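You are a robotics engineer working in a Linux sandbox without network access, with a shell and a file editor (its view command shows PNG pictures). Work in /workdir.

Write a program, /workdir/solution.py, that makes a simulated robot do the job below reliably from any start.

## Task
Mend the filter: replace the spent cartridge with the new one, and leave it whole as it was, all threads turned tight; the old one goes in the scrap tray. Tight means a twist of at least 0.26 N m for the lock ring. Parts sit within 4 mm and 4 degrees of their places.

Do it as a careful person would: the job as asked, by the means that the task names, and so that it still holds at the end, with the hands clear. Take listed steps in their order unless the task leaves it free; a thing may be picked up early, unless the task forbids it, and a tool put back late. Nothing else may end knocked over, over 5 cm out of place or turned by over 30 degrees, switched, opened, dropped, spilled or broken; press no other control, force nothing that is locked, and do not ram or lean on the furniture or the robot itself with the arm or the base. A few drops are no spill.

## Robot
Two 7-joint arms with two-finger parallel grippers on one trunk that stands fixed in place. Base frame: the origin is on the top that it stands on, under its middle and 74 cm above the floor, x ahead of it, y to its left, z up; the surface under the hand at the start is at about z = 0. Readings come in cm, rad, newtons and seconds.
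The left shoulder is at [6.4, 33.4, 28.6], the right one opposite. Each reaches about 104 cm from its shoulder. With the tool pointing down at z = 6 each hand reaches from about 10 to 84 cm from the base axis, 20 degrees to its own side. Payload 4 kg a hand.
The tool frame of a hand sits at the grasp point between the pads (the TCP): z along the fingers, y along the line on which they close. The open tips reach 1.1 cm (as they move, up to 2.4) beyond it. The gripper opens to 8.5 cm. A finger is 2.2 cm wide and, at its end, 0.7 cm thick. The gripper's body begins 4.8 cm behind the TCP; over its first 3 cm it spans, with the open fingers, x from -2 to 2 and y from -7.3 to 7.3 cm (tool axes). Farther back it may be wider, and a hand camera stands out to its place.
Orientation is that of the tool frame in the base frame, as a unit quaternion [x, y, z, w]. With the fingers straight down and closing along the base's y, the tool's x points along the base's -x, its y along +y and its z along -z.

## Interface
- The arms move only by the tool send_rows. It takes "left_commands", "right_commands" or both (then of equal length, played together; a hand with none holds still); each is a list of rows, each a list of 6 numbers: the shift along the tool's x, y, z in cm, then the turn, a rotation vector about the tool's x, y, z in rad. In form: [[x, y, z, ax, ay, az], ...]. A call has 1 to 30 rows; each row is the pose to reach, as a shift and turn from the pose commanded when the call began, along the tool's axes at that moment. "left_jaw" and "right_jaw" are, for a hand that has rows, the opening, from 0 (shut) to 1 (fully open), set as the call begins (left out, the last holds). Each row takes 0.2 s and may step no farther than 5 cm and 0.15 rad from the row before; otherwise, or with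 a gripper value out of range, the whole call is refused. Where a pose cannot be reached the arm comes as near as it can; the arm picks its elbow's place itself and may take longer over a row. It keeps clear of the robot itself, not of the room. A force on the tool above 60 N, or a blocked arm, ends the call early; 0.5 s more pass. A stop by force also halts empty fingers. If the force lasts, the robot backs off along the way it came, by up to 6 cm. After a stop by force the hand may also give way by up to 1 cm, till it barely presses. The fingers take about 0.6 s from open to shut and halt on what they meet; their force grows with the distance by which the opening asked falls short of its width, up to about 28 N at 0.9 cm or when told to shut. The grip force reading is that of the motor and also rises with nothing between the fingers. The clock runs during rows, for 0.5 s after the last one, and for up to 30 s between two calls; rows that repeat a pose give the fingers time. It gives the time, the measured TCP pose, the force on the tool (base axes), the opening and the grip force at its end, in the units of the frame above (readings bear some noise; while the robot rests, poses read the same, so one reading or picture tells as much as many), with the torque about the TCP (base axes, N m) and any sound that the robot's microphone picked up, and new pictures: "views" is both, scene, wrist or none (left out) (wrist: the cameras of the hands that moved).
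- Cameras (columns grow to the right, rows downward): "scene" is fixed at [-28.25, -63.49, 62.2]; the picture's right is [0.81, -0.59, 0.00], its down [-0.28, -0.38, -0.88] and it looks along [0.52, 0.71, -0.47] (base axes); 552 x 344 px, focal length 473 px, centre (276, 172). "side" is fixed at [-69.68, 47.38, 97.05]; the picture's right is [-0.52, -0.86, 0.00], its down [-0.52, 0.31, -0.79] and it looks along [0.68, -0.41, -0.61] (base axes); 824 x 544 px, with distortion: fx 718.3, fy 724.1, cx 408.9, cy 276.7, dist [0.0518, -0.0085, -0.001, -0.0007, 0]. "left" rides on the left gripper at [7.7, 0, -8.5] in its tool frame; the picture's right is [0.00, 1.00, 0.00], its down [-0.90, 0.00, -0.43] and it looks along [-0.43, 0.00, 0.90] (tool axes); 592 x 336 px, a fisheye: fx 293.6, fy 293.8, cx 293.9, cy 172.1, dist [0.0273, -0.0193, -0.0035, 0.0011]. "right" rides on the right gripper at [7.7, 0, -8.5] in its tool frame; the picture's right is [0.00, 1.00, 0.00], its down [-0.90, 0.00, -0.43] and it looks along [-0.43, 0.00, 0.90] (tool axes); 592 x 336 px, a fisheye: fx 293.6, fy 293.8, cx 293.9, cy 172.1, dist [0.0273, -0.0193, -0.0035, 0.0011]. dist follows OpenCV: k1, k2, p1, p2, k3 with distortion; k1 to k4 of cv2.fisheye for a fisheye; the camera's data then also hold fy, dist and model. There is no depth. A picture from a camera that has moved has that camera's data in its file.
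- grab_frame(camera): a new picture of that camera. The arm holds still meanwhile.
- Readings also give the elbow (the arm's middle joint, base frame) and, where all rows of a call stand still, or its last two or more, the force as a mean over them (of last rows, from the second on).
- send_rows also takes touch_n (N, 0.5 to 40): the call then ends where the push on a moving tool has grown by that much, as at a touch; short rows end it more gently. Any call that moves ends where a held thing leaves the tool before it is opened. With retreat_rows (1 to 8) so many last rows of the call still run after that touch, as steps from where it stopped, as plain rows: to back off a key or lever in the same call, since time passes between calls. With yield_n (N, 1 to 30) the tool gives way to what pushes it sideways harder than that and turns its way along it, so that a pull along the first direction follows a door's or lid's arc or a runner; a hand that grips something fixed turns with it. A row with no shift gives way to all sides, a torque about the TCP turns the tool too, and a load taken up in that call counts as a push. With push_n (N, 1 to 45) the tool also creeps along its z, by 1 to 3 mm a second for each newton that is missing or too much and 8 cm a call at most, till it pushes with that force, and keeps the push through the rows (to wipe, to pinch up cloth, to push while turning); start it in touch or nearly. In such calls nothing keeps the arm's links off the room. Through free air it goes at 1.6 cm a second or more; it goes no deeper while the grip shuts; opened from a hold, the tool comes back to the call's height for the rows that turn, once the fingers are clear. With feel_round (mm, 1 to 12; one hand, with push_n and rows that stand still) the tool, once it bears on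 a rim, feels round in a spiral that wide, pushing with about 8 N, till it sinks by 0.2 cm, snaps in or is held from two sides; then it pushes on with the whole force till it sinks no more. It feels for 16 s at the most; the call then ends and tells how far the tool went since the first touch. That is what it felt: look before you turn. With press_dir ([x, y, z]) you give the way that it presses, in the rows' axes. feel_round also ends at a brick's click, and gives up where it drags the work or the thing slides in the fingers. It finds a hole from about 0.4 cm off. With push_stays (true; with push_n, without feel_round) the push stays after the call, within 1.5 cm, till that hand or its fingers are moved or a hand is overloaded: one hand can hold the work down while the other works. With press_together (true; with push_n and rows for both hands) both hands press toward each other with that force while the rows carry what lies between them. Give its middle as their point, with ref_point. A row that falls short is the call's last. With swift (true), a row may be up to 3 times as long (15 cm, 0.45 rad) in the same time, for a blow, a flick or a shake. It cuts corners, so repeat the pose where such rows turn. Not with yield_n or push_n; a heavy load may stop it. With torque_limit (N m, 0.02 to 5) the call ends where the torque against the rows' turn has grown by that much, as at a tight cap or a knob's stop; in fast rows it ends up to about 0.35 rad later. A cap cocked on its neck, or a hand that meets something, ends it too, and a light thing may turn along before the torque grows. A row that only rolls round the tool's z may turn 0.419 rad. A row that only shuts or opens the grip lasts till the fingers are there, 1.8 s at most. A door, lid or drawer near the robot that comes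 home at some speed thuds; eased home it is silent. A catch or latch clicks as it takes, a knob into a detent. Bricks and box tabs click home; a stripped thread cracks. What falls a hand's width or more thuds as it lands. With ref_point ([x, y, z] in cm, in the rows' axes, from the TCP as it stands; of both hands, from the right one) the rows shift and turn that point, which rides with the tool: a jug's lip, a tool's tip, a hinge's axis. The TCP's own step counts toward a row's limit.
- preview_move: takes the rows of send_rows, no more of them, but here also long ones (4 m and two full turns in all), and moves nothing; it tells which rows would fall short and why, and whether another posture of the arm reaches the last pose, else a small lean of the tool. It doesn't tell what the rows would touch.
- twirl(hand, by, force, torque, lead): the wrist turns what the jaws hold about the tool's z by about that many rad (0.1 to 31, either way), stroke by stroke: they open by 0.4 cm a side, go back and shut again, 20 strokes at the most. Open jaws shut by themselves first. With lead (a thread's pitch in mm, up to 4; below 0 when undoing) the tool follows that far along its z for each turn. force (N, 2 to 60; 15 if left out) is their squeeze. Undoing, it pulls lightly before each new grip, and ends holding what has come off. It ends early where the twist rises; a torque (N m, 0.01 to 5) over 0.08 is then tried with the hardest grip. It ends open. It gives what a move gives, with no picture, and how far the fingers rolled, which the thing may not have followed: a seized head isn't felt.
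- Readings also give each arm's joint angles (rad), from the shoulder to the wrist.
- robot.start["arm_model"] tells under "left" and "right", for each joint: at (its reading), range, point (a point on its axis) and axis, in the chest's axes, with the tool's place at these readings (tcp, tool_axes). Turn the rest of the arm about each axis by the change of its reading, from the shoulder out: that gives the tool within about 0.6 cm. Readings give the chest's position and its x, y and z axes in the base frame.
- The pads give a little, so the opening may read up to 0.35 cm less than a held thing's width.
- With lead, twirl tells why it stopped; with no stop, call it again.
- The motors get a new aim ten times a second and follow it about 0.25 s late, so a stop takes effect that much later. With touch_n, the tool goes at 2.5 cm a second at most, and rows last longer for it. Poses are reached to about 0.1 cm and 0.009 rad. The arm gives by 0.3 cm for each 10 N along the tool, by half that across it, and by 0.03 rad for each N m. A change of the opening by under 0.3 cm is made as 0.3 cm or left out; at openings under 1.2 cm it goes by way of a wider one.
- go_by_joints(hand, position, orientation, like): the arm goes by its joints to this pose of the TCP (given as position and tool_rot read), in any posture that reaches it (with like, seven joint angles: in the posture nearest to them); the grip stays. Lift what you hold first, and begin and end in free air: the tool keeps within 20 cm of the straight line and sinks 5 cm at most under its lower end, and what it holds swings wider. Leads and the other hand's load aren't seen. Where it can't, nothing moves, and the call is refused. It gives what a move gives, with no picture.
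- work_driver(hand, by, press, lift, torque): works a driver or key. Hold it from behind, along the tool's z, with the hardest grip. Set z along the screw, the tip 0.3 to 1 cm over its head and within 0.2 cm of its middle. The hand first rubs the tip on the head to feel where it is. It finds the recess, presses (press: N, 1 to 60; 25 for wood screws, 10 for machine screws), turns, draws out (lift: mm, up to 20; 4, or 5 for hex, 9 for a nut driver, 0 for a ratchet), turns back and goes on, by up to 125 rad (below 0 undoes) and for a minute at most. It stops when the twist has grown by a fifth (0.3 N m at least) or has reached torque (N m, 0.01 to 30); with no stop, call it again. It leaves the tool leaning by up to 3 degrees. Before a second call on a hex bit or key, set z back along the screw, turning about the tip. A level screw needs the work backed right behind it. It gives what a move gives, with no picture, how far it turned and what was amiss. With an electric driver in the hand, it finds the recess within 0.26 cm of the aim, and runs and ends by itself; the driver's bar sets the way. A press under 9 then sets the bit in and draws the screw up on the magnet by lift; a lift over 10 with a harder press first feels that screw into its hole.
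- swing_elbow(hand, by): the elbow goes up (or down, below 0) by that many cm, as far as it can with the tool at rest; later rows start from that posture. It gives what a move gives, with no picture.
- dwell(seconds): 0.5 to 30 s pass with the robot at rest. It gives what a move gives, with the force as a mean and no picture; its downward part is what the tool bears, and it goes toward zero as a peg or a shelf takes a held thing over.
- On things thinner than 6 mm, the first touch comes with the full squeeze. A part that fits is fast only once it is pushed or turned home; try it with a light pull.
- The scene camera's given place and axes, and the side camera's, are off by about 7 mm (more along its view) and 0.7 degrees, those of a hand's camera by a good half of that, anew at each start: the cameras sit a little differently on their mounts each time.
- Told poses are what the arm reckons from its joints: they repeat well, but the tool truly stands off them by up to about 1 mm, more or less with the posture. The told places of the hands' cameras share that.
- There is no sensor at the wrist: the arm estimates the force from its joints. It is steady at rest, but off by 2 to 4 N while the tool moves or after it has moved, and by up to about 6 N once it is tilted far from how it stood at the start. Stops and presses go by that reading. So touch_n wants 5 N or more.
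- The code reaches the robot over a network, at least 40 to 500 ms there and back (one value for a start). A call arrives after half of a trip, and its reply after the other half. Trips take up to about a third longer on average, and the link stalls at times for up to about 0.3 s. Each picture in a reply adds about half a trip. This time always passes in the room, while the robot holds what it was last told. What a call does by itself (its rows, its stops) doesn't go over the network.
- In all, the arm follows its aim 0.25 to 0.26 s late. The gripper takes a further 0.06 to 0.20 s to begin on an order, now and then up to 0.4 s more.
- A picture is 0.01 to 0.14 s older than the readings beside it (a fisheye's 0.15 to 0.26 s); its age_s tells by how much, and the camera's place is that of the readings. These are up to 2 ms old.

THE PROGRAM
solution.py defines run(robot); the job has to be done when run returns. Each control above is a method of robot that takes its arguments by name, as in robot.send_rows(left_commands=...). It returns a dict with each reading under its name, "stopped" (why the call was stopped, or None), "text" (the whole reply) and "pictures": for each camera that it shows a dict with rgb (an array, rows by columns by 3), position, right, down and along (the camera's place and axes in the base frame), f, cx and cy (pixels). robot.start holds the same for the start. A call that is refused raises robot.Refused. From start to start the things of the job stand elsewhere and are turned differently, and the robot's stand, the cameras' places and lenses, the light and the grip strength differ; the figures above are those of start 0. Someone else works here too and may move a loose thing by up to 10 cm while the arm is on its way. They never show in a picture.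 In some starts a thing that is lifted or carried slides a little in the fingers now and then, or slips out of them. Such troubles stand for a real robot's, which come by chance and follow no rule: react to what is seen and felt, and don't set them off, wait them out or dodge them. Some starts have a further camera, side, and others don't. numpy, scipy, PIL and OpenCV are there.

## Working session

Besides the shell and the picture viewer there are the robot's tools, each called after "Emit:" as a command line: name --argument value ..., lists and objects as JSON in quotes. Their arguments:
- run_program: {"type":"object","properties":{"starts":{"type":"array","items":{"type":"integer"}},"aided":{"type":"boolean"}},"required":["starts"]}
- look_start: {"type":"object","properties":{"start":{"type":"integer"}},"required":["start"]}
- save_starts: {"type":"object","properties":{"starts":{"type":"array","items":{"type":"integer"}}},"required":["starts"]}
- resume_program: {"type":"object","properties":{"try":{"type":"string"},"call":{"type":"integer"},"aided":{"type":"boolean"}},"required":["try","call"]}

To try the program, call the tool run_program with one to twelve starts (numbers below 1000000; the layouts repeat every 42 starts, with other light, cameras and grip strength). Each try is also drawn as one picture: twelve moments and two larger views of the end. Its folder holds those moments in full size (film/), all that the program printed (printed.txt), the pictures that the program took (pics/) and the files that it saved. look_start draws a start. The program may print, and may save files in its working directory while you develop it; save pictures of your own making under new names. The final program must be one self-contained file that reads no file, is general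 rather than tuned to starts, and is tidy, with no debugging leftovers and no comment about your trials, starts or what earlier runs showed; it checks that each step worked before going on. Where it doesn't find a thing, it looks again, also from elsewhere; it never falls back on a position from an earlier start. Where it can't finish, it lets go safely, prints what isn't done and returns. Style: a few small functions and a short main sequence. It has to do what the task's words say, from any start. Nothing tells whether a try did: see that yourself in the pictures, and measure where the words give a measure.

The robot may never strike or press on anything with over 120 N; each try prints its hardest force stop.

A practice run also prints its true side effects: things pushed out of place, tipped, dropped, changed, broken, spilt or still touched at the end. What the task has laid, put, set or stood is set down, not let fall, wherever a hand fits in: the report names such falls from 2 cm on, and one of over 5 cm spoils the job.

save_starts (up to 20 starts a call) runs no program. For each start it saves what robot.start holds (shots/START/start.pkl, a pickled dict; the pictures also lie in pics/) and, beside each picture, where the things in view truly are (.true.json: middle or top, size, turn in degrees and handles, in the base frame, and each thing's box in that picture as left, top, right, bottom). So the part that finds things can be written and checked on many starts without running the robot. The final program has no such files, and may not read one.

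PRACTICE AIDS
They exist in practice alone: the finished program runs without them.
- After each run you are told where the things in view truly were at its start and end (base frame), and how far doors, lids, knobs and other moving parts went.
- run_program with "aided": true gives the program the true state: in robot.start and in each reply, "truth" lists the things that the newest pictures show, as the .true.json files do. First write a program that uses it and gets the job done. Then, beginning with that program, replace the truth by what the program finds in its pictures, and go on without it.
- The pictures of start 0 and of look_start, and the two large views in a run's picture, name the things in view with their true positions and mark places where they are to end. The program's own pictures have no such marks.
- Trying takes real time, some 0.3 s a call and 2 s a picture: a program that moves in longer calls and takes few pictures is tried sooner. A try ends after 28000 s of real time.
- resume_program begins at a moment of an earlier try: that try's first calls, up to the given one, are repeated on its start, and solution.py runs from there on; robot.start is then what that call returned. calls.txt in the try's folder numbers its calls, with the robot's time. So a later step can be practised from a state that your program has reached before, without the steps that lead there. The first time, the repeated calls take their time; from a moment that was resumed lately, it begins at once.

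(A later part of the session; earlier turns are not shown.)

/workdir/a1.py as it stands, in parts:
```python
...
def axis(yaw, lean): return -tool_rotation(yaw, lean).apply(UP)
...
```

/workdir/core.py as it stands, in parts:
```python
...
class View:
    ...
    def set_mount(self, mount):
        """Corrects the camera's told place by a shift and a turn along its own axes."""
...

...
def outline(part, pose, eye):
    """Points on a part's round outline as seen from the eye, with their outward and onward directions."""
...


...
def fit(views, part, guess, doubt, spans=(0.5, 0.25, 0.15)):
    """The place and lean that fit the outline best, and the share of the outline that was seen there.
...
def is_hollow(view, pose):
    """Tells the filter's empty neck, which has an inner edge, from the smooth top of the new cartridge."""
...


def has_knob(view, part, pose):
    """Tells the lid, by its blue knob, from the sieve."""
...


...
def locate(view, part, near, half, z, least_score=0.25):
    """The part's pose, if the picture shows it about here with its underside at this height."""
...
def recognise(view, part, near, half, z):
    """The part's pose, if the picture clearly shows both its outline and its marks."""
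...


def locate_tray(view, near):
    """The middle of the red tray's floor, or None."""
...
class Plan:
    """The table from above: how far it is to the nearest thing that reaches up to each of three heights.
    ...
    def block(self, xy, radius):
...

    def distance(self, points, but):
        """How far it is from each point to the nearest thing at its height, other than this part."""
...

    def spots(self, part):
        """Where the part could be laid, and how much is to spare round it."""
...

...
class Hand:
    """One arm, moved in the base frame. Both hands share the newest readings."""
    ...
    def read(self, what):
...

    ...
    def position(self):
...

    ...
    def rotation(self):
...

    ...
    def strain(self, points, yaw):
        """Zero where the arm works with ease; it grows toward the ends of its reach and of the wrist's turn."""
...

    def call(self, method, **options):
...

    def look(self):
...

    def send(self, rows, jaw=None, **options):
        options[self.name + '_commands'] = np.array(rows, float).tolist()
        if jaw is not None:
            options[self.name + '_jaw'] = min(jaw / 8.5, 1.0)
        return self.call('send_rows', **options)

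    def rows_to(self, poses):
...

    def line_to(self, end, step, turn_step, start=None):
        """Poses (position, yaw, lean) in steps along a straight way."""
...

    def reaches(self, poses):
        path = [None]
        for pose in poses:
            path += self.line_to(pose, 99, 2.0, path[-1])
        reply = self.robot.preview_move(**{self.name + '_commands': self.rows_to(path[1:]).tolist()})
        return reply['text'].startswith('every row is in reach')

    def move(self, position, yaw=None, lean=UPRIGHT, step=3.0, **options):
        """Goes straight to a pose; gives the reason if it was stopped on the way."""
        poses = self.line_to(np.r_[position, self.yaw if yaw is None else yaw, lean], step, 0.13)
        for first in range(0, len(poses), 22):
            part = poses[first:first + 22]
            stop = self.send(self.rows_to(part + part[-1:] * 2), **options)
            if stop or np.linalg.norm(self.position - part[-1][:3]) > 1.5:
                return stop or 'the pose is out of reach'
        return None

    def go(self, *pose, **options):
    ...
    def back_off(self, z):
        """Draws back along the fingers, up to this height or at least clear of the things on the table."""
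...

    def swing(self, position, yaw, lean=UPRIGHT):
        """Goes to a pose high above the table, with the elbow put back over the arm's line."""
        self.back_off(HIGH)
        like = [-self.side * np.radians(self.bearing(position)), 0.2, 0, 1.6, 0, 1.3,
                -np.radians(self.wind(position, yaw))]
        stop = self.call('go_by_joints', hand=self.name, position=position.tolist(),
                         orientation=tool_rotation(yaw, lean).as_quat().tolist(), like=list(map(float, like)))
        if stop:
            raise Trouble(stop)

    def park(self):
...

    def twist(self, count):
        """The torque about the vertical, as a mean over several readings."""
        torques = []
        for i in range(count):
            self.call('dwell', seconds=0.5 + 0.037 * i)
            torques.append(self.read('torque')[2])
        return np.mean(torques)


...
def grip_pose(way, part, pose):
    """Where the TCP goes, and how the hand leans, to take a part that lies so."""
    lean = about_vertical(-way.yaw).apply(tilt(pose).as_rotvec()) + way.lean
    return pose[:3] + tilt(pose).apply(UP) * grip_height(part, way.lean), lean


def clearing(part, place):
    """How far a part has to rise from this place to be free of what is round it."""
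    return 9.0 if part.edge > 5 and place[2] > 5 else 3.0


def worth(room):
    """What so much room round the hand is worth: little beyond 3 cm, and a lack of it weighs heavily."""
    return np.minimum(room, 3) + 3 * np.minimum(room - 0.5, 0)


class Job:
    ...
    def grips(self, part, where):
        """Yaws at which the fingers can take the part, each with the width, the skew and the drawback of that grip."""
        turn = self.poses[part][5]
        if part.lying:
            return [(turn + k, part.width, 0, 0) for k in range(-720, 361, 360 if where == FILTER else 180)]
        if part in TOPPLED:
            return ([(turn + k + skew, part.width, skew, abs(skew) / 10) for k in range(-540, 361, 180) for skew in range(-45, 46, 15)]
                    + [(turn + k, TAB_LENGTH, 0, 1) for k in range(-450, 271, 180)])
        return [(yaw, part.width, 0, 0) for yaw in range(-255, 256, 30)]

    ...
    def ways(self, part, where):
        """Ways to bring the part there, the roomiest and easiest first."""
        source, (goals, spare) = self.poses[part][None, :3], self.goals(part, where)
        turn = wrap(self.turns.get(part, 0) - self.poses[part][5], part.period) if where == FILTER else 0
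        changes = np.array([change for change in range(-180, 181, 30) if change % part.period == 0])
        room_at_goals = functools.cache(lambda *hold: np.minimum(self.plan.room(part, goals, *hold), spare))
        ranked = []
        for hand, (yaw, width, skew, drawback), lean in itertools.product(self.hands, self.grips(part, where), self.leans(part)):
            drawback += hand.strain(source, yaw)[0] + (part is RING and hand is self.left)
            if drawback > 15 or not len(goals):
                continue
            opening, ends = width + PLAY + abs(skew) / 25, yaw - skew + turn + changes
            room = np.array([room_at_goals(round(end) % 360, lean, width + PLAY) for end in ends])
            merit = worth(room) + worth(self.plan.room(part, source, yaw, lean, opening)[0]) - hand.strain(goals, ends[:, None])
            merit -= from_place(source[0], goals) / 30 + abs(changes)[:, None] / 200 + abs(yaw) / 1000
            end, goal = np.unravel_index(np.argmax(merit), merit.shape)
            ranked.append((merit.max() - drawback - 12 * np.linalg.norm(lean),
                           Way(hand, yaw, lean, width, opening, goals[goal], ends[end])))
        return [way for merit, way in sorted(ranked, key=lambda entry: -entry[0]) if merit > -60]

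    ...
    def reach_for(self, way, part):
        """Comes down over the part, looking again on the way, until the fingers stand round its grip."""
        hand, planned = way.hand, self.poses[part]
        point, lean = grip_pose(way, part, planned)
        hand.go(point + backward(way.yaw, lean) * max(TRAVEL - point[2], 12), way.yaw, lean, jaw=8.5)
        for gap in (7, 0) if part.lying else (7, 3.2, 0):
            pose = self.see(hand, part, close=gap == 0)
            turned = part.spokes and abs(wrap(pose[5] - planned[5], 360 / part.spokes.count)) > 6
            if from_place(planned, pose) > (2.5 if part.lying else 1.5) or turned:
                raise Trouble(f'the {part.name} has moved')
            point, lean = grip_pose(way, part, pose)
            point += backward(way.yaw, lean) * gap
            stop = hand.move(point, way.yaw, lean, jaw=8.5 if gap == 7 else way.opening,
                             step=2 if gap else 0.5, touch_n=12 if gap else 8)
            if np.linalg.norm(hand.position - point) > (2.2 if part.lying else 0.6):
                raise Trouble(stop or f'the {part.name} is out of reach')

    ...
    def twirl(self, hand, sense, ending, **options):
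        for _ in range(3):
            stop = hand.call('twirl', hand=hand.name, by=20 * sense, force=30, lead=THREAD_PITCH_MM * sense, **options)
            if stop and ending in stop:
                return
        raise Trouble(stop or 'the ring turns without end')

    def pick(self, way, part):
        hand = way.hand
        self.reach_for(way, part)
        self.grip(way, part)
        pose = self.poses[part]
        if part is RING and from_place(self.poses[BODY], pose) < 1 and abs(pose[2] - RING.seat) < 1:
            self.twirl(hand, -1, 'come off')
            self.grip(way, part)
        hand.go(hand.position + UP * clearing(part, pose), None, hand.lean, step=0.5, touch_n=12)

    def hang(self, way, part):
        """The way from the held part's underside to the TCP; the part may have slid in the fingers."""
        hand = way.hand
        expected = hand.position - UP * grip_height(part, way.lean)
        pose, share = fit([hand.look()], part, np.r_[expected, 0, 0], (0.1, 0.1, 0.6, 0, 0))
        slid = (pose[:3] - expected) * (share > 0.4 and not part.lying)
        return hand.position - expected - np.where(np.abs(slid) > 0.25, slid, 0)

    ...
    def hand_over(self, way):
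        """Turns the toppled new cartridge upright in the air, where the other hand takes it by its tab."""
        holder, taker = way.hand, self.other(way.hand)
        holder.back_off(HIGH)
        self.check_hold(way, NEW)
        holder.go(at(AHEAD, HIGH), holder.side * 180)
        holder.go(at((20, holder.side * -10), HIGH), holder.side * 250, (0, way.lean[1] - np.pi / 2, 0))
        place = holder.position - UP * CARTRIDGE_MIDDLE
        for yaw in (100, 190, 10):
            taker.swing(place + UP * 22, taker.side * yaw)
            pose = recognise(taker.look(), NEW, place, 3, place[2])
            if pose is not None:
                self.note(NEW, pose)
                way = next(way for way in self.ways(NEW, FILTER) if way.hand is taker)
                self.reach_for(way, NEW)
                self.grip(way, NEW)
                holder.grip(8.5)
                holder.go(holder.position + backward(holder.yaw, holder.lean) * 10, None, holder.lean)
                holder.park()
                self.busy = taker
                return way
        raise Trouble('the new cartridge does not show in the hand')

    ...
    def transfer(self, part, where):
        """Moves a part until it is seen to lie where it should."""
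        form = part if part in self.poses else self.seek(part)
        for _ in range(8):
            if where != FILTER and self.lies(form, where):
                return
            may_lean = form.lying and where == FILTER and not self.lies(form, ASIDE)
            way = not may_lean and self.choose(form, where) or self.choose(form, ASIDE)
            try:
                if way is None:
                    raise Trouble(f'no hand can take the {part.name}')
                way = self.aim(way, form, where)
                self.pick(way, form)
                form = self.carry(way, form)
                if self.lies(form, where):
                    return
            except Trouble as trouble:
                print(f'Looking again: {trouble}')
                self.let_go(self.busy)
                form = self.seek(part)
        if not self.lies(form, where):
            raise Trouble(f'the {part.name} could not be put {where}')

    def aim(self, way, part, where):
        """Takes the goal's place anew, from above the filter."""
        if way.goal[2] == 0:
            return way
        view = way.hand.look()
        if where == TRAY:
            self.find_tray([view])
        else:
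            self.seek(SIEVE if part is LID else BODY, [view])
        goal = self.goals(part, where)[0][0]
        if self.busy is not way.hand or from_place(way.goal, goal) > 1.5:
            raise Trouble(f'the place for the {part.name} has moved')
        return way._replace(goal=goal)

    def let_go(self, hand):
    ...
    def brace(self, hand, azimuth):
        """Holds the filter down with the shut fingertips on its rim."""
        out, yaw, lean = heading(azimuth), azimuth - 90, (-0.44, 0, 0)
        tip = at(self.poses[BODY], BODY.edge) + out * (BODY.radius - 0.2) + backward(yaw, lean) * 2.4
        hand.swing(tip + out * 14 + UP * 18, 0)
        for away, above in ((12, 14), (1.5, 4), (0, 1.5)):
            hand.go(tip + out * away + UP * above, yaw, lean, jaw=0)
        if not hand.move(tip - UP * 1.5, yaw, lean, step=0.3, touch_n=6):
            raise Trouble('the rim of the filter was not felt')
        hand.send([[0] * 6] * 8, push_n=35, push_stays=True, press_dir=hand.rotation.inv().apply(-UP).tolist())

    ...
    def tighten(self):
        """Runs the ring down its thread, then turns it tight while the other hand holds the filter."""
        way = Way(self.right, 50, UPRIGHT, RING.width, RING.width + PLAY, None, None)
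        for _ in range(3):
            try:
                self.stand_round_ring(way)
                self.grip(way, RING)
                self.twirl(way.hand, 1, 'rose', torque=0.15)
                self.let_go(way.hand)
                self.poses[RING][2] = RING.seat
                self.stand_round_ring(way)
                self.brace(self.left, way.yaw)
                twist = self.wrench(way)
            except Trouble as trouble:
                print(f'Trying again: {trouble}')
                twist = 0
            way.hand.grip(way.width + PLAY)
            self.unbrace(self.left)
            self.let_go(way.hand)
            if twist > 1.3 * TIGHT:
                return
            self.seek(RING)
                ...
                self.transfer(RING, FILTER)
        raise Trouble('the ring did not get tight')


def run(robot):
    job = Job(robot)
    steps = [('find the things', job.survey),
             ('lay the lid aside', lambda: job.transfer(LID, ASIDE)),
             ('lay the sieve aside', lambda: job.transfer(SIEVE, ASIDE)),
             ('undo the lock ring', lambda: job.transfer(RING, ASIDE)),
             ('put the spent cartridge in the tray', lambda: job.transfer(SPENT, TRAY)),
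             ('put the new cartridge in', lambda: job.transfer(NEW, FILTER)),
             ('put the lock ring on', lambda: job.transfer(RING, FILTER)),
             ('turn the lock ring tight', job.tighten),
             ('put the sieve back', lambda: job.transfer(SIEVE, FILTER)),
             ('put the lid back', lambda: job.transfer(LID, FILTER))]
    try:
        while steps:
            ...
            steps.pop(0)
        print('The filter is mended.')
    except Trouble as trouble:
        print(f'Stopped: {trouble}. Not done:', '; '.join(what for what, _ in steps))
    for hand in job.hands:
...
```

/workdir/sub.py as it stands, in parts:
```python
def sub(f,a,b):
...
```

```bash
cd /workdir && cp -r src src_ctx6 && rm src/5_job.py && cat > src/1_head.py <<'E'
"""Replaces the cartridge of a water filter.

The lid, the sieve and the lock ring are laid aside, the spent cartridge goes into the scrap tray,
the new one goes in, and the filter is put together again with its ring turned tight.
All things are found with the hands' cameras. Lengths are in cm, yaws and turns in degrees, leans in rad.
"""
import contextlib
import functools
import itertools
from collections import namedtuple

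import cv2
import numpy as np
from scipy import ndimage
from scipy.optimize import least_squares
from scipy.signal import fftconvolve
from scipy.spatial.transform import Rotation as Rot


class Part(namedtuple('Part', 'name colour radius edge wall seat grip width period spokes band', defaults=[None] * 5)):
    """A round part; it is the same part whether upright or lying. Heights count from its underside.

    edge, wall: top and depth of its widest outline.    seat: height of its underside in the filter.
    grip, width: height of the TCP and width held.      period: turns that make no odds.
    spokes: the marks that show its turn.               band: the colour by which it is known when lying.
    """

    @property
    def lying(self):
        return self.band is not None

    def __eq__(self, other):
        return self.name == other.name

    def __hash__(self):
        return hash(self.name)


Spokes = namedtuple('Spokes', 'count height start end beside contrast')
Way = namedtuple('Way', 'part hand yaw lean width opening goal end_yaw')

PALE, BLUE, BROWN, CYAN, DRAB = (-0.4, -0.03), (-1.22, 0.02), (0.21, -0.16), (-1.25, -0.4), (0.0, -0.07)
BODY = Part('filter', PALE, 7.4, 17.2, 0, 0)
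LID = Part('lid', PALE, 7.42, 1.0, 0, 16.9, 4.3, 2.95, 360)
SIEVE = Part('sieve', PALE, 7.4, 2.0, 0.3, 15.6, 3.1, 1.76, 60, Spokes(6, 0.3, 1.8, 5.0, 0.4, 0.01))
RING = Part('lock ring', BLUE, 3.0, 1.8, 0, 12.4, 2.2, 5.9, 30)
NEW = Part('new cartridge', PALE, 2.45, 7.0, 0.3, 6.7, 9.7, 1.0, 180, Spokes(2, 8.6, -1.2, 1.2, 1.0, 0.035))
SPENT = NEW._replace(name='spent cartridge', colour=BROWN, period=30)
TOPPLED = {part: Part(part.name, part.colour, 4.5, 4.4, 0, 13.2, 2.3, 4.15, 30, band=band)
           for part, band in ((NEW, CYAN), (SPENT, DRAB))}
KNOB_TOP, TAB_LENGTH, CARTRIDGE_MIDDLE = 4.0, 3.0, 4.3
INNER_FLOOR, TRAY_FLOOR, TRAY_RIM = 12.1, 0.4, 2.5
THREAD_LENGTH, THREAD_PITCH_MM, TIGHT_NM = 0.45, 3, 0.26

ASIDE, TRAY, FILTER = 'aside', 'in the scrap tray', 'in the filter'
AHEAD, TRAVEL, HIGH = (20.0, 0.0), 30.0, 36.0
OPEN, PLAY = 8.5, 1.8
UP, UPRIGHT, DOWN = np.array([0.0, 0.0, 1.0]), (0, 0, 0), Rot.from_quat([0, 1, 0, 0])


class Trouble(Exception):
    """A step did not work."""


# ---------------------------------------------------------------- geometry

def at(xy, z):
    return np.array([xy[0], xy[1], z], float)


def heading(degrees):
    return np.array([np.cos(np.radians(degrees)), np.sin(np.radians(degrees)), 0.0])


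def wrap(angle, period=360.0):
    return (angle + period / 2) % period - period / 2


def from_place(xy, points):
    return np.hypot(points[..., 0] - xy[0], points[..., 1] - xy[1])


def level(centre, half, cell, z):
    """A square grid of points in a level plane."""
    steps = np.arange(-half, half + cell / 2, cell)
    x, y = np.meshgrid(centre[0] + steps, centre[1] + steps, indexing='ij')
    return np.stack([x, y, np.full_like(x, z)], -1)


def about_vertical(degrees):
    return Rot.from_euler('z', degrees, degrees=True)


def tilt(pose):
    """A pose holds the middle of a part's underside, the two components of its lean, and its turn."""
    return Rot.from_rotvec([pose[3], pose[4], 0])


def lean_of(axis):
    """The rotation vector that takes the vertical to this axis."""
    side = np.cross(UP, axis)
    return side * np.arctan2(np.linalg.norm(side), axis[2]) / max(np.linalg.norm(side), 1e-9)


def tool_rotation(yaw, lean):
    """Fingers down, leant by a rotation vector, then turned by yaw about the vertical."""
    return about_vertical(yaw) * Rot.from_rotvec(lean) * DOWN


def backward(yaw, lean):
    return -tool_rotation(yaw, lean).apply(UP)


def grip_height(part, lean):
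    """A leaning hand grips higher, so that its lower fingertip stays clear."""
    return part.grip + 2 * abs(lean[0]) + 0.7 * abs(lean[1])
E
python - <<'E'
from sub import sub
sub(4,'min(jaw / 8.5, 1.0)','min(jaw / OPEN, 1.0)')
sub(4,'''        path = [None]
        for pose in poses:
            path += self.line_to(pose, 99, 2.0, path[-1])
        reply = self.robot.preview_move(**{self.name + '_commands': self.rows_to(path[1:]).tolist()})
        return reply['text'].startswith('every row is in reach')
''','''        """Whether the arm could go through these poses from where it stands."""
        path = [None]
        for pose in poses:
            path += self.line_to(pose, 99, 2.0, path[-1])
        try:
            reply = self.robot.preview_move(**{self.name + '_commands': self.rows_to(path[1:]).tolist()})
        except self.robot.Refused:
            return False
        return reply['text'].startswith('every row is in reach')
''')
sub(4,'''            part = poses[first:first + 22]
            stop = self.send(self.rows_to(part + part[-1:] * 2), **options)
            if stop or np.linalg.norm(self.position - part[-1][:3]) > 1.5:
''','''            stretch = poses[first:first + 22]
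            stop = self.send(self.rows_to(stretch + stretch[-1:] * 2), **options)
            if stop or np.linalg.norm(self.position - stretch[-1][:3]) > 1.5:
''')
s=open('src/4_hand.py').read()
s=s[:s.index('    def twist(')].rstrip()+'\n'
s=s.replace('''    def swing(self''','''    def let_go(self):
        """Lowers what the fingers may hold till it rests, opens them and draws back."""
        if self.width > 0.5 and self.read('finger_force') > 10:
            self.move(at(self.position, 2), None, self.lean, step=0.5, touch_n=7)
        if self.width < OPEN - 0.5:
            self.grip(self.width + PLAY)
            self.back_off(max(TRAVEL, self.position[2] + 5))
            self.grip(OPEN)
        self.back_off(TRAVEL)

    def swing(self''')
open('src/4_hand.py','w').write(s)
E
cat > src/5_scene.py <<'E'


# ---------------------------------------------------------------- knowing where things are

class Scene:
    """The two hands, and what their pictures have told of the things."""

    def __init__(self, robot):
        readings = dict(robot.start)
        self.right, self.left = self.hands = [Hand(robot, name, readings) for name in ('right', 'left')]
        self.busy, self.plan, self.tray = self.right, None, None
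        self.poses, self.first_turns = {}, {}
        self.winds = itertools.cycle((-70, 20, 100))

    def other(self, hand):
        return self.left if hand is self.right else self.right

    def take(self, hand, position, yaw, lean=UPRIGHT):
        """Brings one hand over the table and the other out of its way."""
        self.other(hand).park()
        self.busy = hand
        hand.swing(position, yaw, lean)

    def views_of(self, place, hands=None):
        """Pictures of a place from above, each from somewhere else."""
        hands = hands or [self.busy, self.other(self.busy)]
        for wind, hand in ((wind, hand) for wind in itertools.islice(self.winds, 3) for hand in hands):
            bearing = hand.bearing(place)
            above = at(hand.shoulder + heading(bearing) * np.clip(from_place(hand.shoulder, place), 30, 52), HIGH)
            try:
                self.take(hand, above, bearing + hand.side * (wind + 180))
            except Trouble:
                continue
            yield hand.look()

    def calibrate(self, hand):
        """Looks over this hand's half of the table, and sets its camera right on the outline of the lid."""
        self.take(hand, np.array([AHEAD[0], hand.side * 17, 42]), 0, (0, 0.44, 0))
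        overview = hand.look()
        for view in itertools.chain([overview], self.views_of(at(AHEAD, 0), [hand])):
            lid = recognise(view, LID, AHEAD, 25, LID.seat)
            if lid is None:
                continue
            self.take(hand, at(lid, HIGH), hand.side * 10)
            views = [hand.look()]
            for z, yaw in ((25, 10), (25, 100), (25, 190), (HIGH, 190)):
                hand.go(at(lid, z), hand.side * yaw)
                views.append(hand.look())
            found, share = fit(views, LID, np.r_[at(lid, LID.seat), np.zeros(8)],
                               (2, 2, 0, 0, 0, 0.4, 0.4, 0.8, 0.01, 0.01, 0.01), (1.5, 1, 0.5, 0.25, 0.15))
            if share > 0.7:
                hand.mount = found[5:]
                overview.set_mount(hand.mount)
                self.note(LID, np.r_[found[:5], 0])
                return overview
        raise Trouble('the filter was not found')

    def survey(self):
        overviews = [self.calibrate(hand) for hand in self.hands]
        self.find_tray(overviews)
        self.seek(NEW, overviews)
        self.plan = Plan(overviews, self.hands, self.poses)

    def note(self, part, pose):
        """A seated part also tells where the filter is, and how that part is to be turned in the end."""
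        self.poses[part] = pose
        if abs(pose[2] - part.seat) < 0.3 and not part.lying:
            self.poses[BODY] = np.r_[pose[:2], np.zeros(4)]
            self.first_turns.setdefault(NEW if part is SPENT else part, pose[5])

    def find_tray(self, views=()):
        near = self.poses[BODY] if self.tray is None else self.tray
        for view in itertools.chain(views, self.views_of(near)):
            tray = locate_tray(view, near)
            if tray is not None:
                self.tray = tray
                return
        raise Trouble('the scrap tray was not found')

    def regions(self, part):
        """Where a part may be (place, radius, height), the likeliest first."""
        body = self.poses[BODY]
        if part not in self.poses:
            return [(body, 36, 0)] if part is NEW else [(body, 12, part.seat)]
        last = self.poses[part]
        if part is BODY:
            return [(last, 20, 0)]
        heights = (part.seat, part.seat + 1.5, BODY.edge) + (INNER_FLOOR,) * (part.radius < 5)
        in_filter = [(body, 6, z) for z in heights if from_place(body, last) < BODY.radius + part.radius + 3]
        if part.lying:
            return [(last, 24, 0)] + in_filter[:1]
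        return [(last, 12, last[2])] + in_filter + [(last, 24, 0), (last, 24, 1.5)]

    def seek(self, part, views=()):
        """Looks for a part in these views, and then from elsewhere. Gives it as it is found: upright or lying."""
        body = self.poses[BODY]
        forms = [part, TOPPLED[part]] if part in TOPPLED and part in self.poses else [part]
        for view in itertools.chain(views, self.views_of(self.poses.get(part, body))):
            for form, region in ((form, region) for form in forms for region in self.regions(form)):
                pose = recognise(view, form, *region)
                if pose is not None and (pose[2] > form.seat - 0.6 or from_place(body, pose) > BODY.radius):
                    self.note(form, pose)
                    return form
        raise Trouble(f'the {part.name} was not found')

    def see(self, hand, part, close=False):
        """Takes the part's pose anew from where the hand stands. From close by, the fingers hide its turn."""
        before = self.poses[part]
        pose = locate(hand.look(), part, before, 3, before[2])
        if pose is None:
            raise Trouble(f'the {part.name} is not where it was')
        if close or np.isnan(pose[5]):
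            pose[5] = before[5]
        self.note(part, pose)
        return pose

    def goals(self, part, where):
        """The places for the part's underside, and how much is to spare round each."""
        if where == ASIDE:
            return self.plan.spots(part)
        seat = at(self.poses[BODY], TRAVEL - 5 if part.lying else part.seat + THREAD_LENGTH * (part is RING))
        return np.array([self.tray if where == TRAY else seat]), np.array([np.inf])

    def lies(self, part, where):
        """Whether the part was last seen to lie properly there."""
        pose = self.poses[part]
        if where == ASIDE:
            return pose[2] < 0.3 and self.plan.distance(pose[None, :3], part)[0] > part.radius - 1
        if where == TRAY:
            return pose[2] < 1 and from_place(self.tray, pose) < (2.5 if part.lying else 4)
        seat = self.goals(part, FILTER)[0][0]
        return from_place(seat, pose) < 0.35 and abs(pose[2] - seat[2]) < 0.5 and tilt(pose).magnitude() < 0.05
E
cat > src/6_job.py <<'E'


# ---------------------------------------------------------------- choosing hand, grip and place

def grips(part, turn, where):
    """Yaws at which the fingers can take the part, each with the width, the skew and the drawback of that grip."""
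    if part.lying:
        return [(turn + k, part.width, 0, 0) for k in range(-720, 361, 360 if where == FILTER else 180)]
    if part in (NEW, SPENT):
        by_faces = [(turn + k + skew, part.width, skew, abs(skew) / 10)
                    for k in range(-540, 361, 180) for skew in range(-45, 46, 15)]
        return by_faces + [(turn + k, TAB_LENGTH, 0, 1) for k in range(-450, 271, 180)]
    return [(yaw, part.width, 0, 0) for yaw in range(-255, 256, 30)]


def leans(part, pose):
    """The hand may lean away from what stands near, unless it has a thread to undo."""
    if part is RING and pose[2] > 5:
        return [UPRIGHT]
    angles = (0, 0.2, -0.2, 0.4, -0.4)
    return [(roll, pitch, 0) for roll in (angles if part.lying else [0]) for pitch in angles]


def grip_pose(way, pose):
    """Where the TCP goes, and how the hand leans, to take a part that lies so."""
    lean = about_vertical(-way.yaw).apply(tilt(pose).as_rotvec()) + way.lean
    return pose[:3] + tilt(pose).apply(UP) * grip_height(way.part, way.lean), lean


def worth(room):
    """What so much room round the hand is worth: little beyond 3 cm, and a lack of it weighs heavily."""
    return np.minimum(room, 3) + 3 * np.minimum(room - 0.5, 0)


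def ways(scene, part, where):
    """Ways to bring the part there, the roomiest and easiest first."""
    pose, (goals, spare) = scene.poses[part], scene.goals(part, where)
    turn = wrap(scene.first_turns.get(part, 0) - pose[5], part.period) if where == FILTER else 0
    changes = np.array([change for change in range(-180, 181, 30) if change % part.period == 0])
    room_at_goals = functools.cache(lambda *hold: np.minimum(scene.plan.room(part, goals, *hold), spare))
    ranked = []
    for hand, grip, lean in itertools.product(scene.hands, grips(part, pose[5], where), leans(part, pose)):
        yaw, width, skew, drawback = grip
        drawback += hand.strain(pose, yaw) + (part is RING and hand is scene.left)
        if drawback > 15 or not len(goals):
            continue
        opening, ends = width + PLAY + abs(skew) / 25, yaw - skew + turn + changes
        merit = worth(np.array([room_at_goals(round(end) % 360, lean, width + PLAY) for end in ends]))
        merit += worth(scene.plan.room(part, pose[None, :3], yaw, lean, opening)) - hand.strain(goals, ends[:, None])
        merit -= from_place(pose, goals) / 30 + abs(changes)[:, None] / 200 + abs(yaw) / 1000
        end, goal = np.unravel_index(np.argmax(merit), merit.shape)
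        ranked.append((merit.max() - drawback - 12 * np.linalg.norm(lean),
                       Way(part, hand, yaw, lean, width, opening, goals[goal], ends[end])))
    return [way for merit, way in sorted(ranked, key=lambda entry: -entry[0]) if merit > -60]


def choose(scene, part, where):
    """The best way that the arm can go, or None. Its hand is left above the filter."""
    for rank, way in enumerate(ways(scene, part, where)):
        hand, home = way.hand, at(scene.poses[BODY], HIGH)
        yaw = way.end_yaw if where == FILTER else way.yaw
        yaw -= hand.side * (hand.wind(home, yaw) - np.clip(hand.wind(home, yaw), -150, 150))
        point, lean = grip_pose(way, scene.poses[part])
        above = np.r_[point + backward(way.yaw, lean) * (TRAVEL - point[2]), way.yaw, lean]
        path = [np.r_[home, yaw, UPRIGHT], above, np.r_[point, way.yaw, lean], above]
        path += [np.r_[at(way.goal, z), way.end_yaw, way.lean] for z in (TRAVEL, way.goal[2] + part.grip)]
        if rank == 0 or hand.reaches(path):
            scene.take(hand, home, yaw)
            if hand.reaches(path):
                return way
            hand.park()
    return None


def prepare(scene, part, where):
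    """The next move of the part, with its goal seen anew. It goes by way of a free spot on the table
    if no hand can bring it there at once, or if it has toppled and may lean on something."""
    may_lean = part.lying and where == FILTER and not scene.lies(part, ASIDE)
    way = (not may_lean and choose(scene, part, where)) or choose(scene, part, ASIDE)
    if way is None:
        raise Trouble(f'no hand can take the {part.name}')
    if way.goal[2] == 0:
        return way
    if where == TRAY:
        scene.find_tray([way.hand.look()])
    else:
        scene.seek(SIEVE if part is LID else BODY, [way.hand.look()])
    goal = scene.goals(part, where)[0][0]
    if scene.busy is not way.hand or from_place(way.goal, goal) > 1.5:
        raise Trouble(f'the place for the {part.name} has moved')
    return way._replace(goal=goal)


# ---------------------------------------------------------------- moving a part

def reach_for(scene, way):
    """Comes down over the part, looking again on the way, until the fingers stand round its grip."""
    part, hand, planned = way.part, way.hand, scene.poses[way.part]
    point, lean = grip_pose(way, planned)
    hand.go(point + backward(way.yaw, lean) * max(TRAVEL - point[2], 12), way.yaw, lean, jaw=OPEN)
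    for gap in (7, 0) if part.lying else (7, 3.2, 0):
        pose = scene.see(hand, part, close=gap == 0)
        turned = part.spokes and abs(wrap(pose[5] - planned[5], 360 / part.spokes.count)) > 6
        if from_place(planned, pose) > (2.5 if part.lying else 1.5) or turned:
            raise Trouble(f'the {part.name} has moved')
        point, lean = grip_pose(way, pose)
        point += backward(way.yaw, lean) * gap
        stop = hand.move(point, way.yaw, lean, jaw=OPEN if gap == 7 else way.opening,
                         step=2 if gap else 0.5, touch_n=12 if gap else 8)
        if np.linalg.norm(hand.position - point) > (2.2 if part.lying else 0.6):
            raise Trouble(stop or f'the {part.name} is out of reach')


def holds(way):
    return abs(way.hand.width - way.width) < 0.35


def check_hold(way):
    if not holds(way):
        raise Trouble(f'the {way.part.name} is not in the fingers')


def grasp(way):
    way.hand.grip(0)
    check_hold(way)


def clearing(part, place):
    """How far a part has to rise from this place to be free of what is round it."""
    return 9.0 if part.edge > 5 and place[2] > 5 else 3.0


def pick(scene, way):
    """Takes the part, undoes its thread if it sits on one, and lifts it clear."""
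    reach_for(scene, way)
    grasp(way)
    hand, pose = way.hand, scene.poses[way.part]
    if way.part is RING and from_place(scene.poses[BODY], pose) < 1 and abs(pose[2] - RING.seat) < 1:
        twirl(hand, -1, 'come off')
        grasp(way)
    hand.go(hand.position + UP * clearing(way.part, pose), None, hand.lean, step=0.5, touch_n=12)


def hang(way):
    """The way from the held part's underside to the TCP; the part may have slid in the fingers."""
    usual = UP * grip_height(way.part, way.lean)
    expected = way.hand.position - usual
    pose, share = fit([way.hand.look()], way.part, np.r_[expected, 0, 0], (0.1, 0.1, 0.6, 0, 0))
    slid = (pose[:3] - expected) * (share > 0.4 and not way.part.lying)
    return usual - np.where(np.abs(slid) > 0.25, slid, 0)


def set_down(scene, way):
    """Carries the held part over its goal and lowers it till it touches; tells whether it came down on it."""
    part, hand, attitude = way.part, way.hand, (way.end_yaw, way.lean)
    hand.back_off(TRAVEL)
    check_hold(way)
    hand.go(at(way.goal, TRAVEL), *attitude)
    end = way.goal + hang(way)
    stop = (hand.move(end + UP * clearing(part, way.goal), *attitude, step=2, touch_n=12)
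            or hand.move(end - UP * 1.2, *attitude, step=0.4, touch_n=7, yield_n=4))
    check_hold(way)
    scene.poses[part] = np.r_[way.goal + hand.position - end, 0, 0, 0]
    return stop and abs(hand.position[2] - end[2]) < (2.5 if part.lying else 1.2)


def hand_over(scene, way):
    """Turns the toppled new cartridge upright in the air, where the other hand takes it by its tab."""
    holder, taker = way.hand, scene.other(way.hand)
    holder.back_off(HIGH)
    check_hold(way)
    holder.go(at(AHEAD, HIGH), holder.side * 180)
    holder.go(at((AHEAD[0], holder.side * -10), HIGH), holder.side * 250, (0, way.lean[1] - np.pi / 2, 0))
    place = holder.position - UP * CARTRIDGE_MIDDLE
    for yaw in (100, 190, 10):
        taker.swing(place + UP * 22, taker.side * yaw)
        pose = recognise(taker.look(), NEW, place, 3, place[2])
        if pose is None:
            continue
        scene.note(NEW, pose)
        for onward in (way for way in ways(scene, NEW, FILTER) if way.hand is taker):
            reach_for(scene, onward)
            grasp(onward)
            holder.grip(OPEN)
            holder.move(holder.position + backward(holder.yaw, holder.lean) * 10, None, holder.lean)
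            scene.busy = taker
            return onward
    raise Trouble('the other hand cannot take the new cartridge')


def put_back(scene, way, source):
    """After a failed move: sets the part down where it came from, or notes where it was lost."""
    scene.other(way.hand).let_go()
    scene.other(way.hand).park()
    if not holds(way):
        scene.poses[way.part] = np.r_[way.hand.position[:2], np.zeros(4)]
        return
    if way.goal[2] == 0:
        scene.plan.block(way.goal, 2)
    way.hand.move(at(way.hand.position, TRAVEL), None, way.hand.lean)
    set_down(scene, way._replace(goal=source, end_yaw=way.yaw))


def carry(scene, way):
    """Brings the picked part to its goal, lets go and looks at it. Gives the part as it lies there."""
    source = scene.poses[way.part][:3]
    try:
        if way.part.lying and way.goal[2] > 5:
            way = hand_over(scene, way)
        scene.other(way.hand).park()
        if not set_down(scene, way):
            raise Trouble(f'the {way.part.name} did not come down in its place')
    except Trouble:
        put_back(scene, way, source)
        raise
    scene.poses[way.part][:3] = way.goal
    way.hand.grip(way.width + PLAY)
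    way.hand.back_off(way.hand.position[2] + 7)
    way.hand.grip(OPEN)
    scene.see(way.hand, way.part)
    return way.part


def transfer(scene, part, where):
    """Moves a part until it is seen to lie where it should. What fell into the filter is set in anew."""
    form = part if part in scene.poses else scene.seek(part)
    for _ in range(8):
        try:
            if where == FILTER or not scene.lies(form, where):
                way = prepare(scene, form, where)
                pick(scene, way)
                form = carry(scene, way)
            if scene.lies(form, where):
                return
        except Trouble as trouble:
            print(f'Looking again: {trouble}')
            scene.busy.let_go()
            form = scene.seek(part)
    if not scene.lies(form, where):
        raise Trouble(f'the {part.name} could not be put {where}')


# ---------------------------------------------------------------- the thread

def twirl(hand, sense, ending, **options):
    """Runs the ring along its thread until the robot tells of this ending."""
    for _ in range(3):
        stop = hand.call('twirl', hand=hand.name, by=20 * sense, force=30, lead=THREAD_PITCH_MM * sense, **options)
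        if stop and ending in stop:
            return
    raise Trouble(stop or 'the ring turns without end')


def brace(hand, body, azimuth):
    """Holds the filter down with the shut fingertips on its rim."""
    out, yaw, lean = heading(azimuth), azimuth - 90, (-0.44, 0, 0)
    tip = at(body, BODY.edge) + out * (BODY.radius - 0.2) + backward(yaw, lean) * 2.4
    hand.swing(tip + out * 14 + UP * 18, 0)
    for away, above in ((12, 14), (1.5, 4), (0, 1.5)):
        hand.go(tip + out * away + UP * above, yaw, lean, jaw=0)
    if not hand.move(tip - UP * 1.5, yaw, lean, step=0.3, touch_n=6):
        raise Trouble('the rim of the filter was not felt')
    hand.send([[0] * 6] * 8, push_n=35, push_stays=True, press_dir=hand.rotation.inv().apply(-UP).tolist())


def unbrace(hand):
    hand.move(hand.position + UP * 4, None, hand.lean)
    hand.park()
    hand.grip(OPEN)


def stroke(way):
    """Grips the ring, turns on by 30 degrees in short steps and goes back open. Gives the mean twist."""
    hand, home, idle = way.hand, way.hand.position, way.hand.read('torque')[2]
    grasp(way)
    twists = []
    for _ in range(9):
        hand.send([[0, 0, 0, 0, 0, 0.0195 * (i + 1)] for i in range(3)])
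        twists.append(hand.read('torque')[2] - idle)
    hand.grip(way.opening)
    hand.go(home, way.yaw)
    return np.mean(twists)


def screw_home(scene, way):
    """Runs the ring down, then turns it on while the other hand holds the filter. Gives the twist that it bore."""
    scene.take(way.hand, at(scene.poses[BODY], HIGH), way.yaw)
    reach_for(scene, way)
    grasp(way)
    twirl(way.hand, 1, 'rose', torque=0.15)
    way.hand.let_go()
    scene.poses[RING][2] = RING.seat
    scene.take(way.hand, at(scene.poses[BODY], HIGH), way.yaw)
    reach_for(scene, way)
    brace(scene.other(way.hand), scene.poses[BODY], way.yaw)
    twists = [stroke(way)]
    while len(twists) < 3 and twists[-1] < 3 * TIGHT_NM:
        twists.append(stroke(way))
    return np.mean(twists[-2:])


def tighten(scene):
    """Screws the ring home until its twist is well over what is asked."""
    way = Way(RING, scene.right, 50, UPRIGHT, RING.width, RING.width + PLAY, None, None)
    for _ in range(3):
        try:
            twist = screw_home(scene, way)
        except Trouble as trouble:
            print(f'Trying again: {trouble}')
            twist = 0
        way.hand.grip(way.opening)
        unbrace(scene.left)
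        way.hand.let_go()
        if twist > 1.3 * TIGHT_NM:
            return
        scene.seek(RING)
        if not scene.lies(RING, FILTER):
            transfer(scene, RING, FILTER)
    raise Trouble('the ring did not get tight')


# ---------------------------------------------------------------- the job

STEPS = [('find the things', Scene.survey),
         ('lay the lid aside', transfer, LID, ASIDE),
         ('lay the sieve aside', transfer, SIEVE, ASIDE),
         ('undo the lock ring', transfer, RING, ASIDE),
         ('put the spent cartridge in the tray', transfer, SPENT, TRAY),
         ('put the new cartridge in', transfer, NEW, FILTER),
         ('put the lock ring on', transfer, RING, FILTER),
         ('turn the lock ring tight', tighten),
         ('put the sieve back', transfer, SIEVE, FILTER),
         ('put the lid back', transfer, LID, FILTER)]


def run(robot):
    scene = Scene(robot)
    for done, (_, step, *arguments) in enumerate(STEPS):
        try:
            step(scene, *arguments)
        except Trouble as trouble:
            print(f'Stopped: {trouble}. Not done:', '; '.join(what for what, *_ in STEPS[done:]))
            break
    else:
        print('The filter is mended.')
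    for hand in (scene.busy, scene.other(scene.busy)):
        with contextlib.suppress(Trouble):
            hand.let_go()
            hand.park()
E
cat > src/9_debug.py <<'E'

# ---------------------------------------------------------------- development logging
import pickle, sys, time, re, os
np.set_printoptions(precision=2, suppress=True, linewidth=200)
_TRUE = {'lid': ('filter lid', 2.0), 'sieve': ('grit sieve', 1.0), 'lock ring': ('lock ring', 0.9), 'new cartridge': ('new cartridge', 4.3), 'spent cartridge': ('spent cartridge', 4.3), 'filter': ('water filter', 8.6)}
_D = {'n': 0, 'T': {}, 'log': open('log.txt', 'w'), 'rd': None}
def _log(*a): print('%6.1f' % _D['rd']['time'], *a, file=_D['log'], flush=True)
def _true(part):
    n, half = _TRUE[part.name]; t = _D['T'].get(n)
    if not t: return None
    c = np.array(t['centre']) - UP * (2.2 if part.lying else half)
    if part is BODY: c = c + heading(t['yaw'] + 90) * 1.5
    return c, t
_call = Hand.call
def _c(self, method, **o):
    _D['rd'] = self.readings
    s = _call(self, method, **o)
    if s or method == 'twirl': _log('  stop', method, self.name, self.position, 'w', self.width, (s or '')[:90], self.readings.get('fingers rolled') if method == 'twirl' else '')
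    return s
Hand.call = _c
_look = Hand.look
def _l(self):
    v = _look(self); _D['n'] += 1
    pic = dict(v.picture); rgb = pic.pop('rgb'); truth = self.readings.get('truth') or []
    _D['T'] = {t['name']: t for t in truth}
    f = sys._getframe(1); tag = f.f_code.co_name; part = f.f_locals.get('part') or getattr(f.f_locals.get('way'), 'part', None)
    name = 'v%03d_%s_%s_%s' % (_D['n'], self.name, tag.replace('_', ''), part.name[:3] if part else 'x')
    pickle.dump({'pic': pic, 'png': cv2.imencode('.png', rgb)[1], 'p': self.position, 'q': self.rotation.as_quat(), 'yaw': self.yaw, 'truth': truth, 'w': self.width, 'hand': self.name, 'mount': self.mount, 'wood': self.wood}, open(name + '.pkl', 'wb'))
    return v
Hand.look = _l
_let = Hand.let_go
def _lg(self):
    if self.width > 0.5 and self.read('finger_force') > 3: _log('  LETGO', self.name, self.position, 'w', self.width, 'force', self.read('finger_force'))
    _let(self)
Hand.let_go = _lg
_note = Scene.note
def _n(self, part, pose):
    _note(self, part, pose); t = _true(part)
    _log('  v%03d' % _D['n'], part.name[:3] + ('-lying' if part.lying else ''), pose[:3], 'tilt %.0f turn %.0f' % (np.degrees(tilt(pose).magnitude()), pose[5]), *(('err', pose[:3] - t[0], 'tilt', t[1]['tilt'], 'yaw', t[1]['yaw'], 'BAD' * int(np.linalg.norm(pose[:3] - t[0]) > 0.5)) if t else ()))
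Scene.note = _n
_reaches = Hand.reaches
def _r(self, poses):
    _D['pv'] = _D.get('pv', 0) + 1
    return _reaches(self, poses)
Hand.reaches = _r
_choose = choose
def choose(scene, part, where):
    _D['pv'] = 0; w = _choose(scene, part, where)
    if w:
        room = min(scene.plan.room(part, scene.poses[part][None, :3], w.yaw, w.lean, w.opening)[0], scene.plan.room(part, w.goal[None], w.end_yaw, w.lean, w.opening)[0])
        _log('WAY', part.name, where, w.hand.name, 'yaw', w.yaw, w.end_yaw, 'pitch', '0' if not any(w.lean) else '%g,%g' % w.lean[:2], 'w', w.width, 'goal', w.goal, 'room %.1f' % room, 'previews', _D['pv'])
    else: _log('NOWAY', part.name, where, _D['pv'])
    return w
_hang = hang
def hang(way):
    h = _hang(way); t = _true(way.part); g = UP * grip_height(way.part, way.lean)
    _log('  hang', way.part.name[:3], 'used', (g - h).round(2) + 0., *(('true', t[0] - way.hand.position + g, t[1]['tilt']) if t else ()))
    return h
_stroke = stroke
def stroke(way):
    t = _stroke(way); _log('TWISTS %.2f' % t); return t
# emulated slips (practice only): DROPS = [(part name, goal kind, segment, fraction)]
DROPS = []
_move = Hand.move
def _m(self, position, yaw=None, lean=UPRIGHT, step=3.0, **options):
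    f = sys._getframe(1); names = []; part = way = None
    while f:
        names.append(f.f_code.co_name)
        if f.f_code.co_name in ('pick', 'set_down') and part is None: way = f.f_locals['way']; part = way.part; top = f.f_code.co_name
        f = f.f_back
    if DROPS and part is not None and 'reach_for' not in names:
        if top == 'pick': _D['seg'] = 0
        else: _D['seg'] = _D.get('seg', 0) + 1
        name, to_filter, seg, frac = DROPS[0]
        if part.name.startswith(name) and (way.goal[2] > 5) == to_filter and seg == _D['seg']:
            DROPS.pop(0); y0 = self.yaw; l0 = self.lean
            p = self.position + (position - self.position) * frac
            self.go(p, y0 + ((y0 if yaw is None else yaw) - y0) * frac, l0)
            d = (position - p); d = d / max(np.linalg.norm(d), 1e-6) * min(np.linalg.norm(d), 6)
            self.send(self.rows_to([np.r_[p + d * k / 3, self.yaw, l0] for k in (1, 2, 3)]), self.width + 1.0)
            self.grip(0); _log('  DROPPED', part.name, p)
            return 'the held thing left the tool (emulated)'
    return _move(self, position, yaw, lean, step, **options)
Hand.move = _m
_init = Scene.__init__
PLANS = {}
def _i(self, robot):
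    _init(self, robot)
    key = int(re.findall(r'start(\d+)', os.getcwd())[-1]) if re.findall(r'start(\d+)', os.getcwd()) else None
    DROPS.extend(PLANS.get(key, PLANS.get('all', [])))
Scene.__init__ = _i
E
python - <<'E'
from sub import sub
sub(2,'''    if part in (LID, SIEVE) and has_knob(view, part, pose) != (part is LID) or part == NEW and is_hollow(view, pose):
        return np.nan
''','''    if part in (LID, SIEVE) and has_knob(view, part, pose) != (part is LID):
        return np.nan
    if part is NEW and is_hollow(view, pose):
        return np.nan
''')
E
./mk.sh; awk 'length>120{print FILENAME": "FNR": "length}' core.py; python -m pyflakes core.py 2>&1 | head; wc -l core.py
```

```text
python3.13: No module named pyflakes
1048 core.py
```

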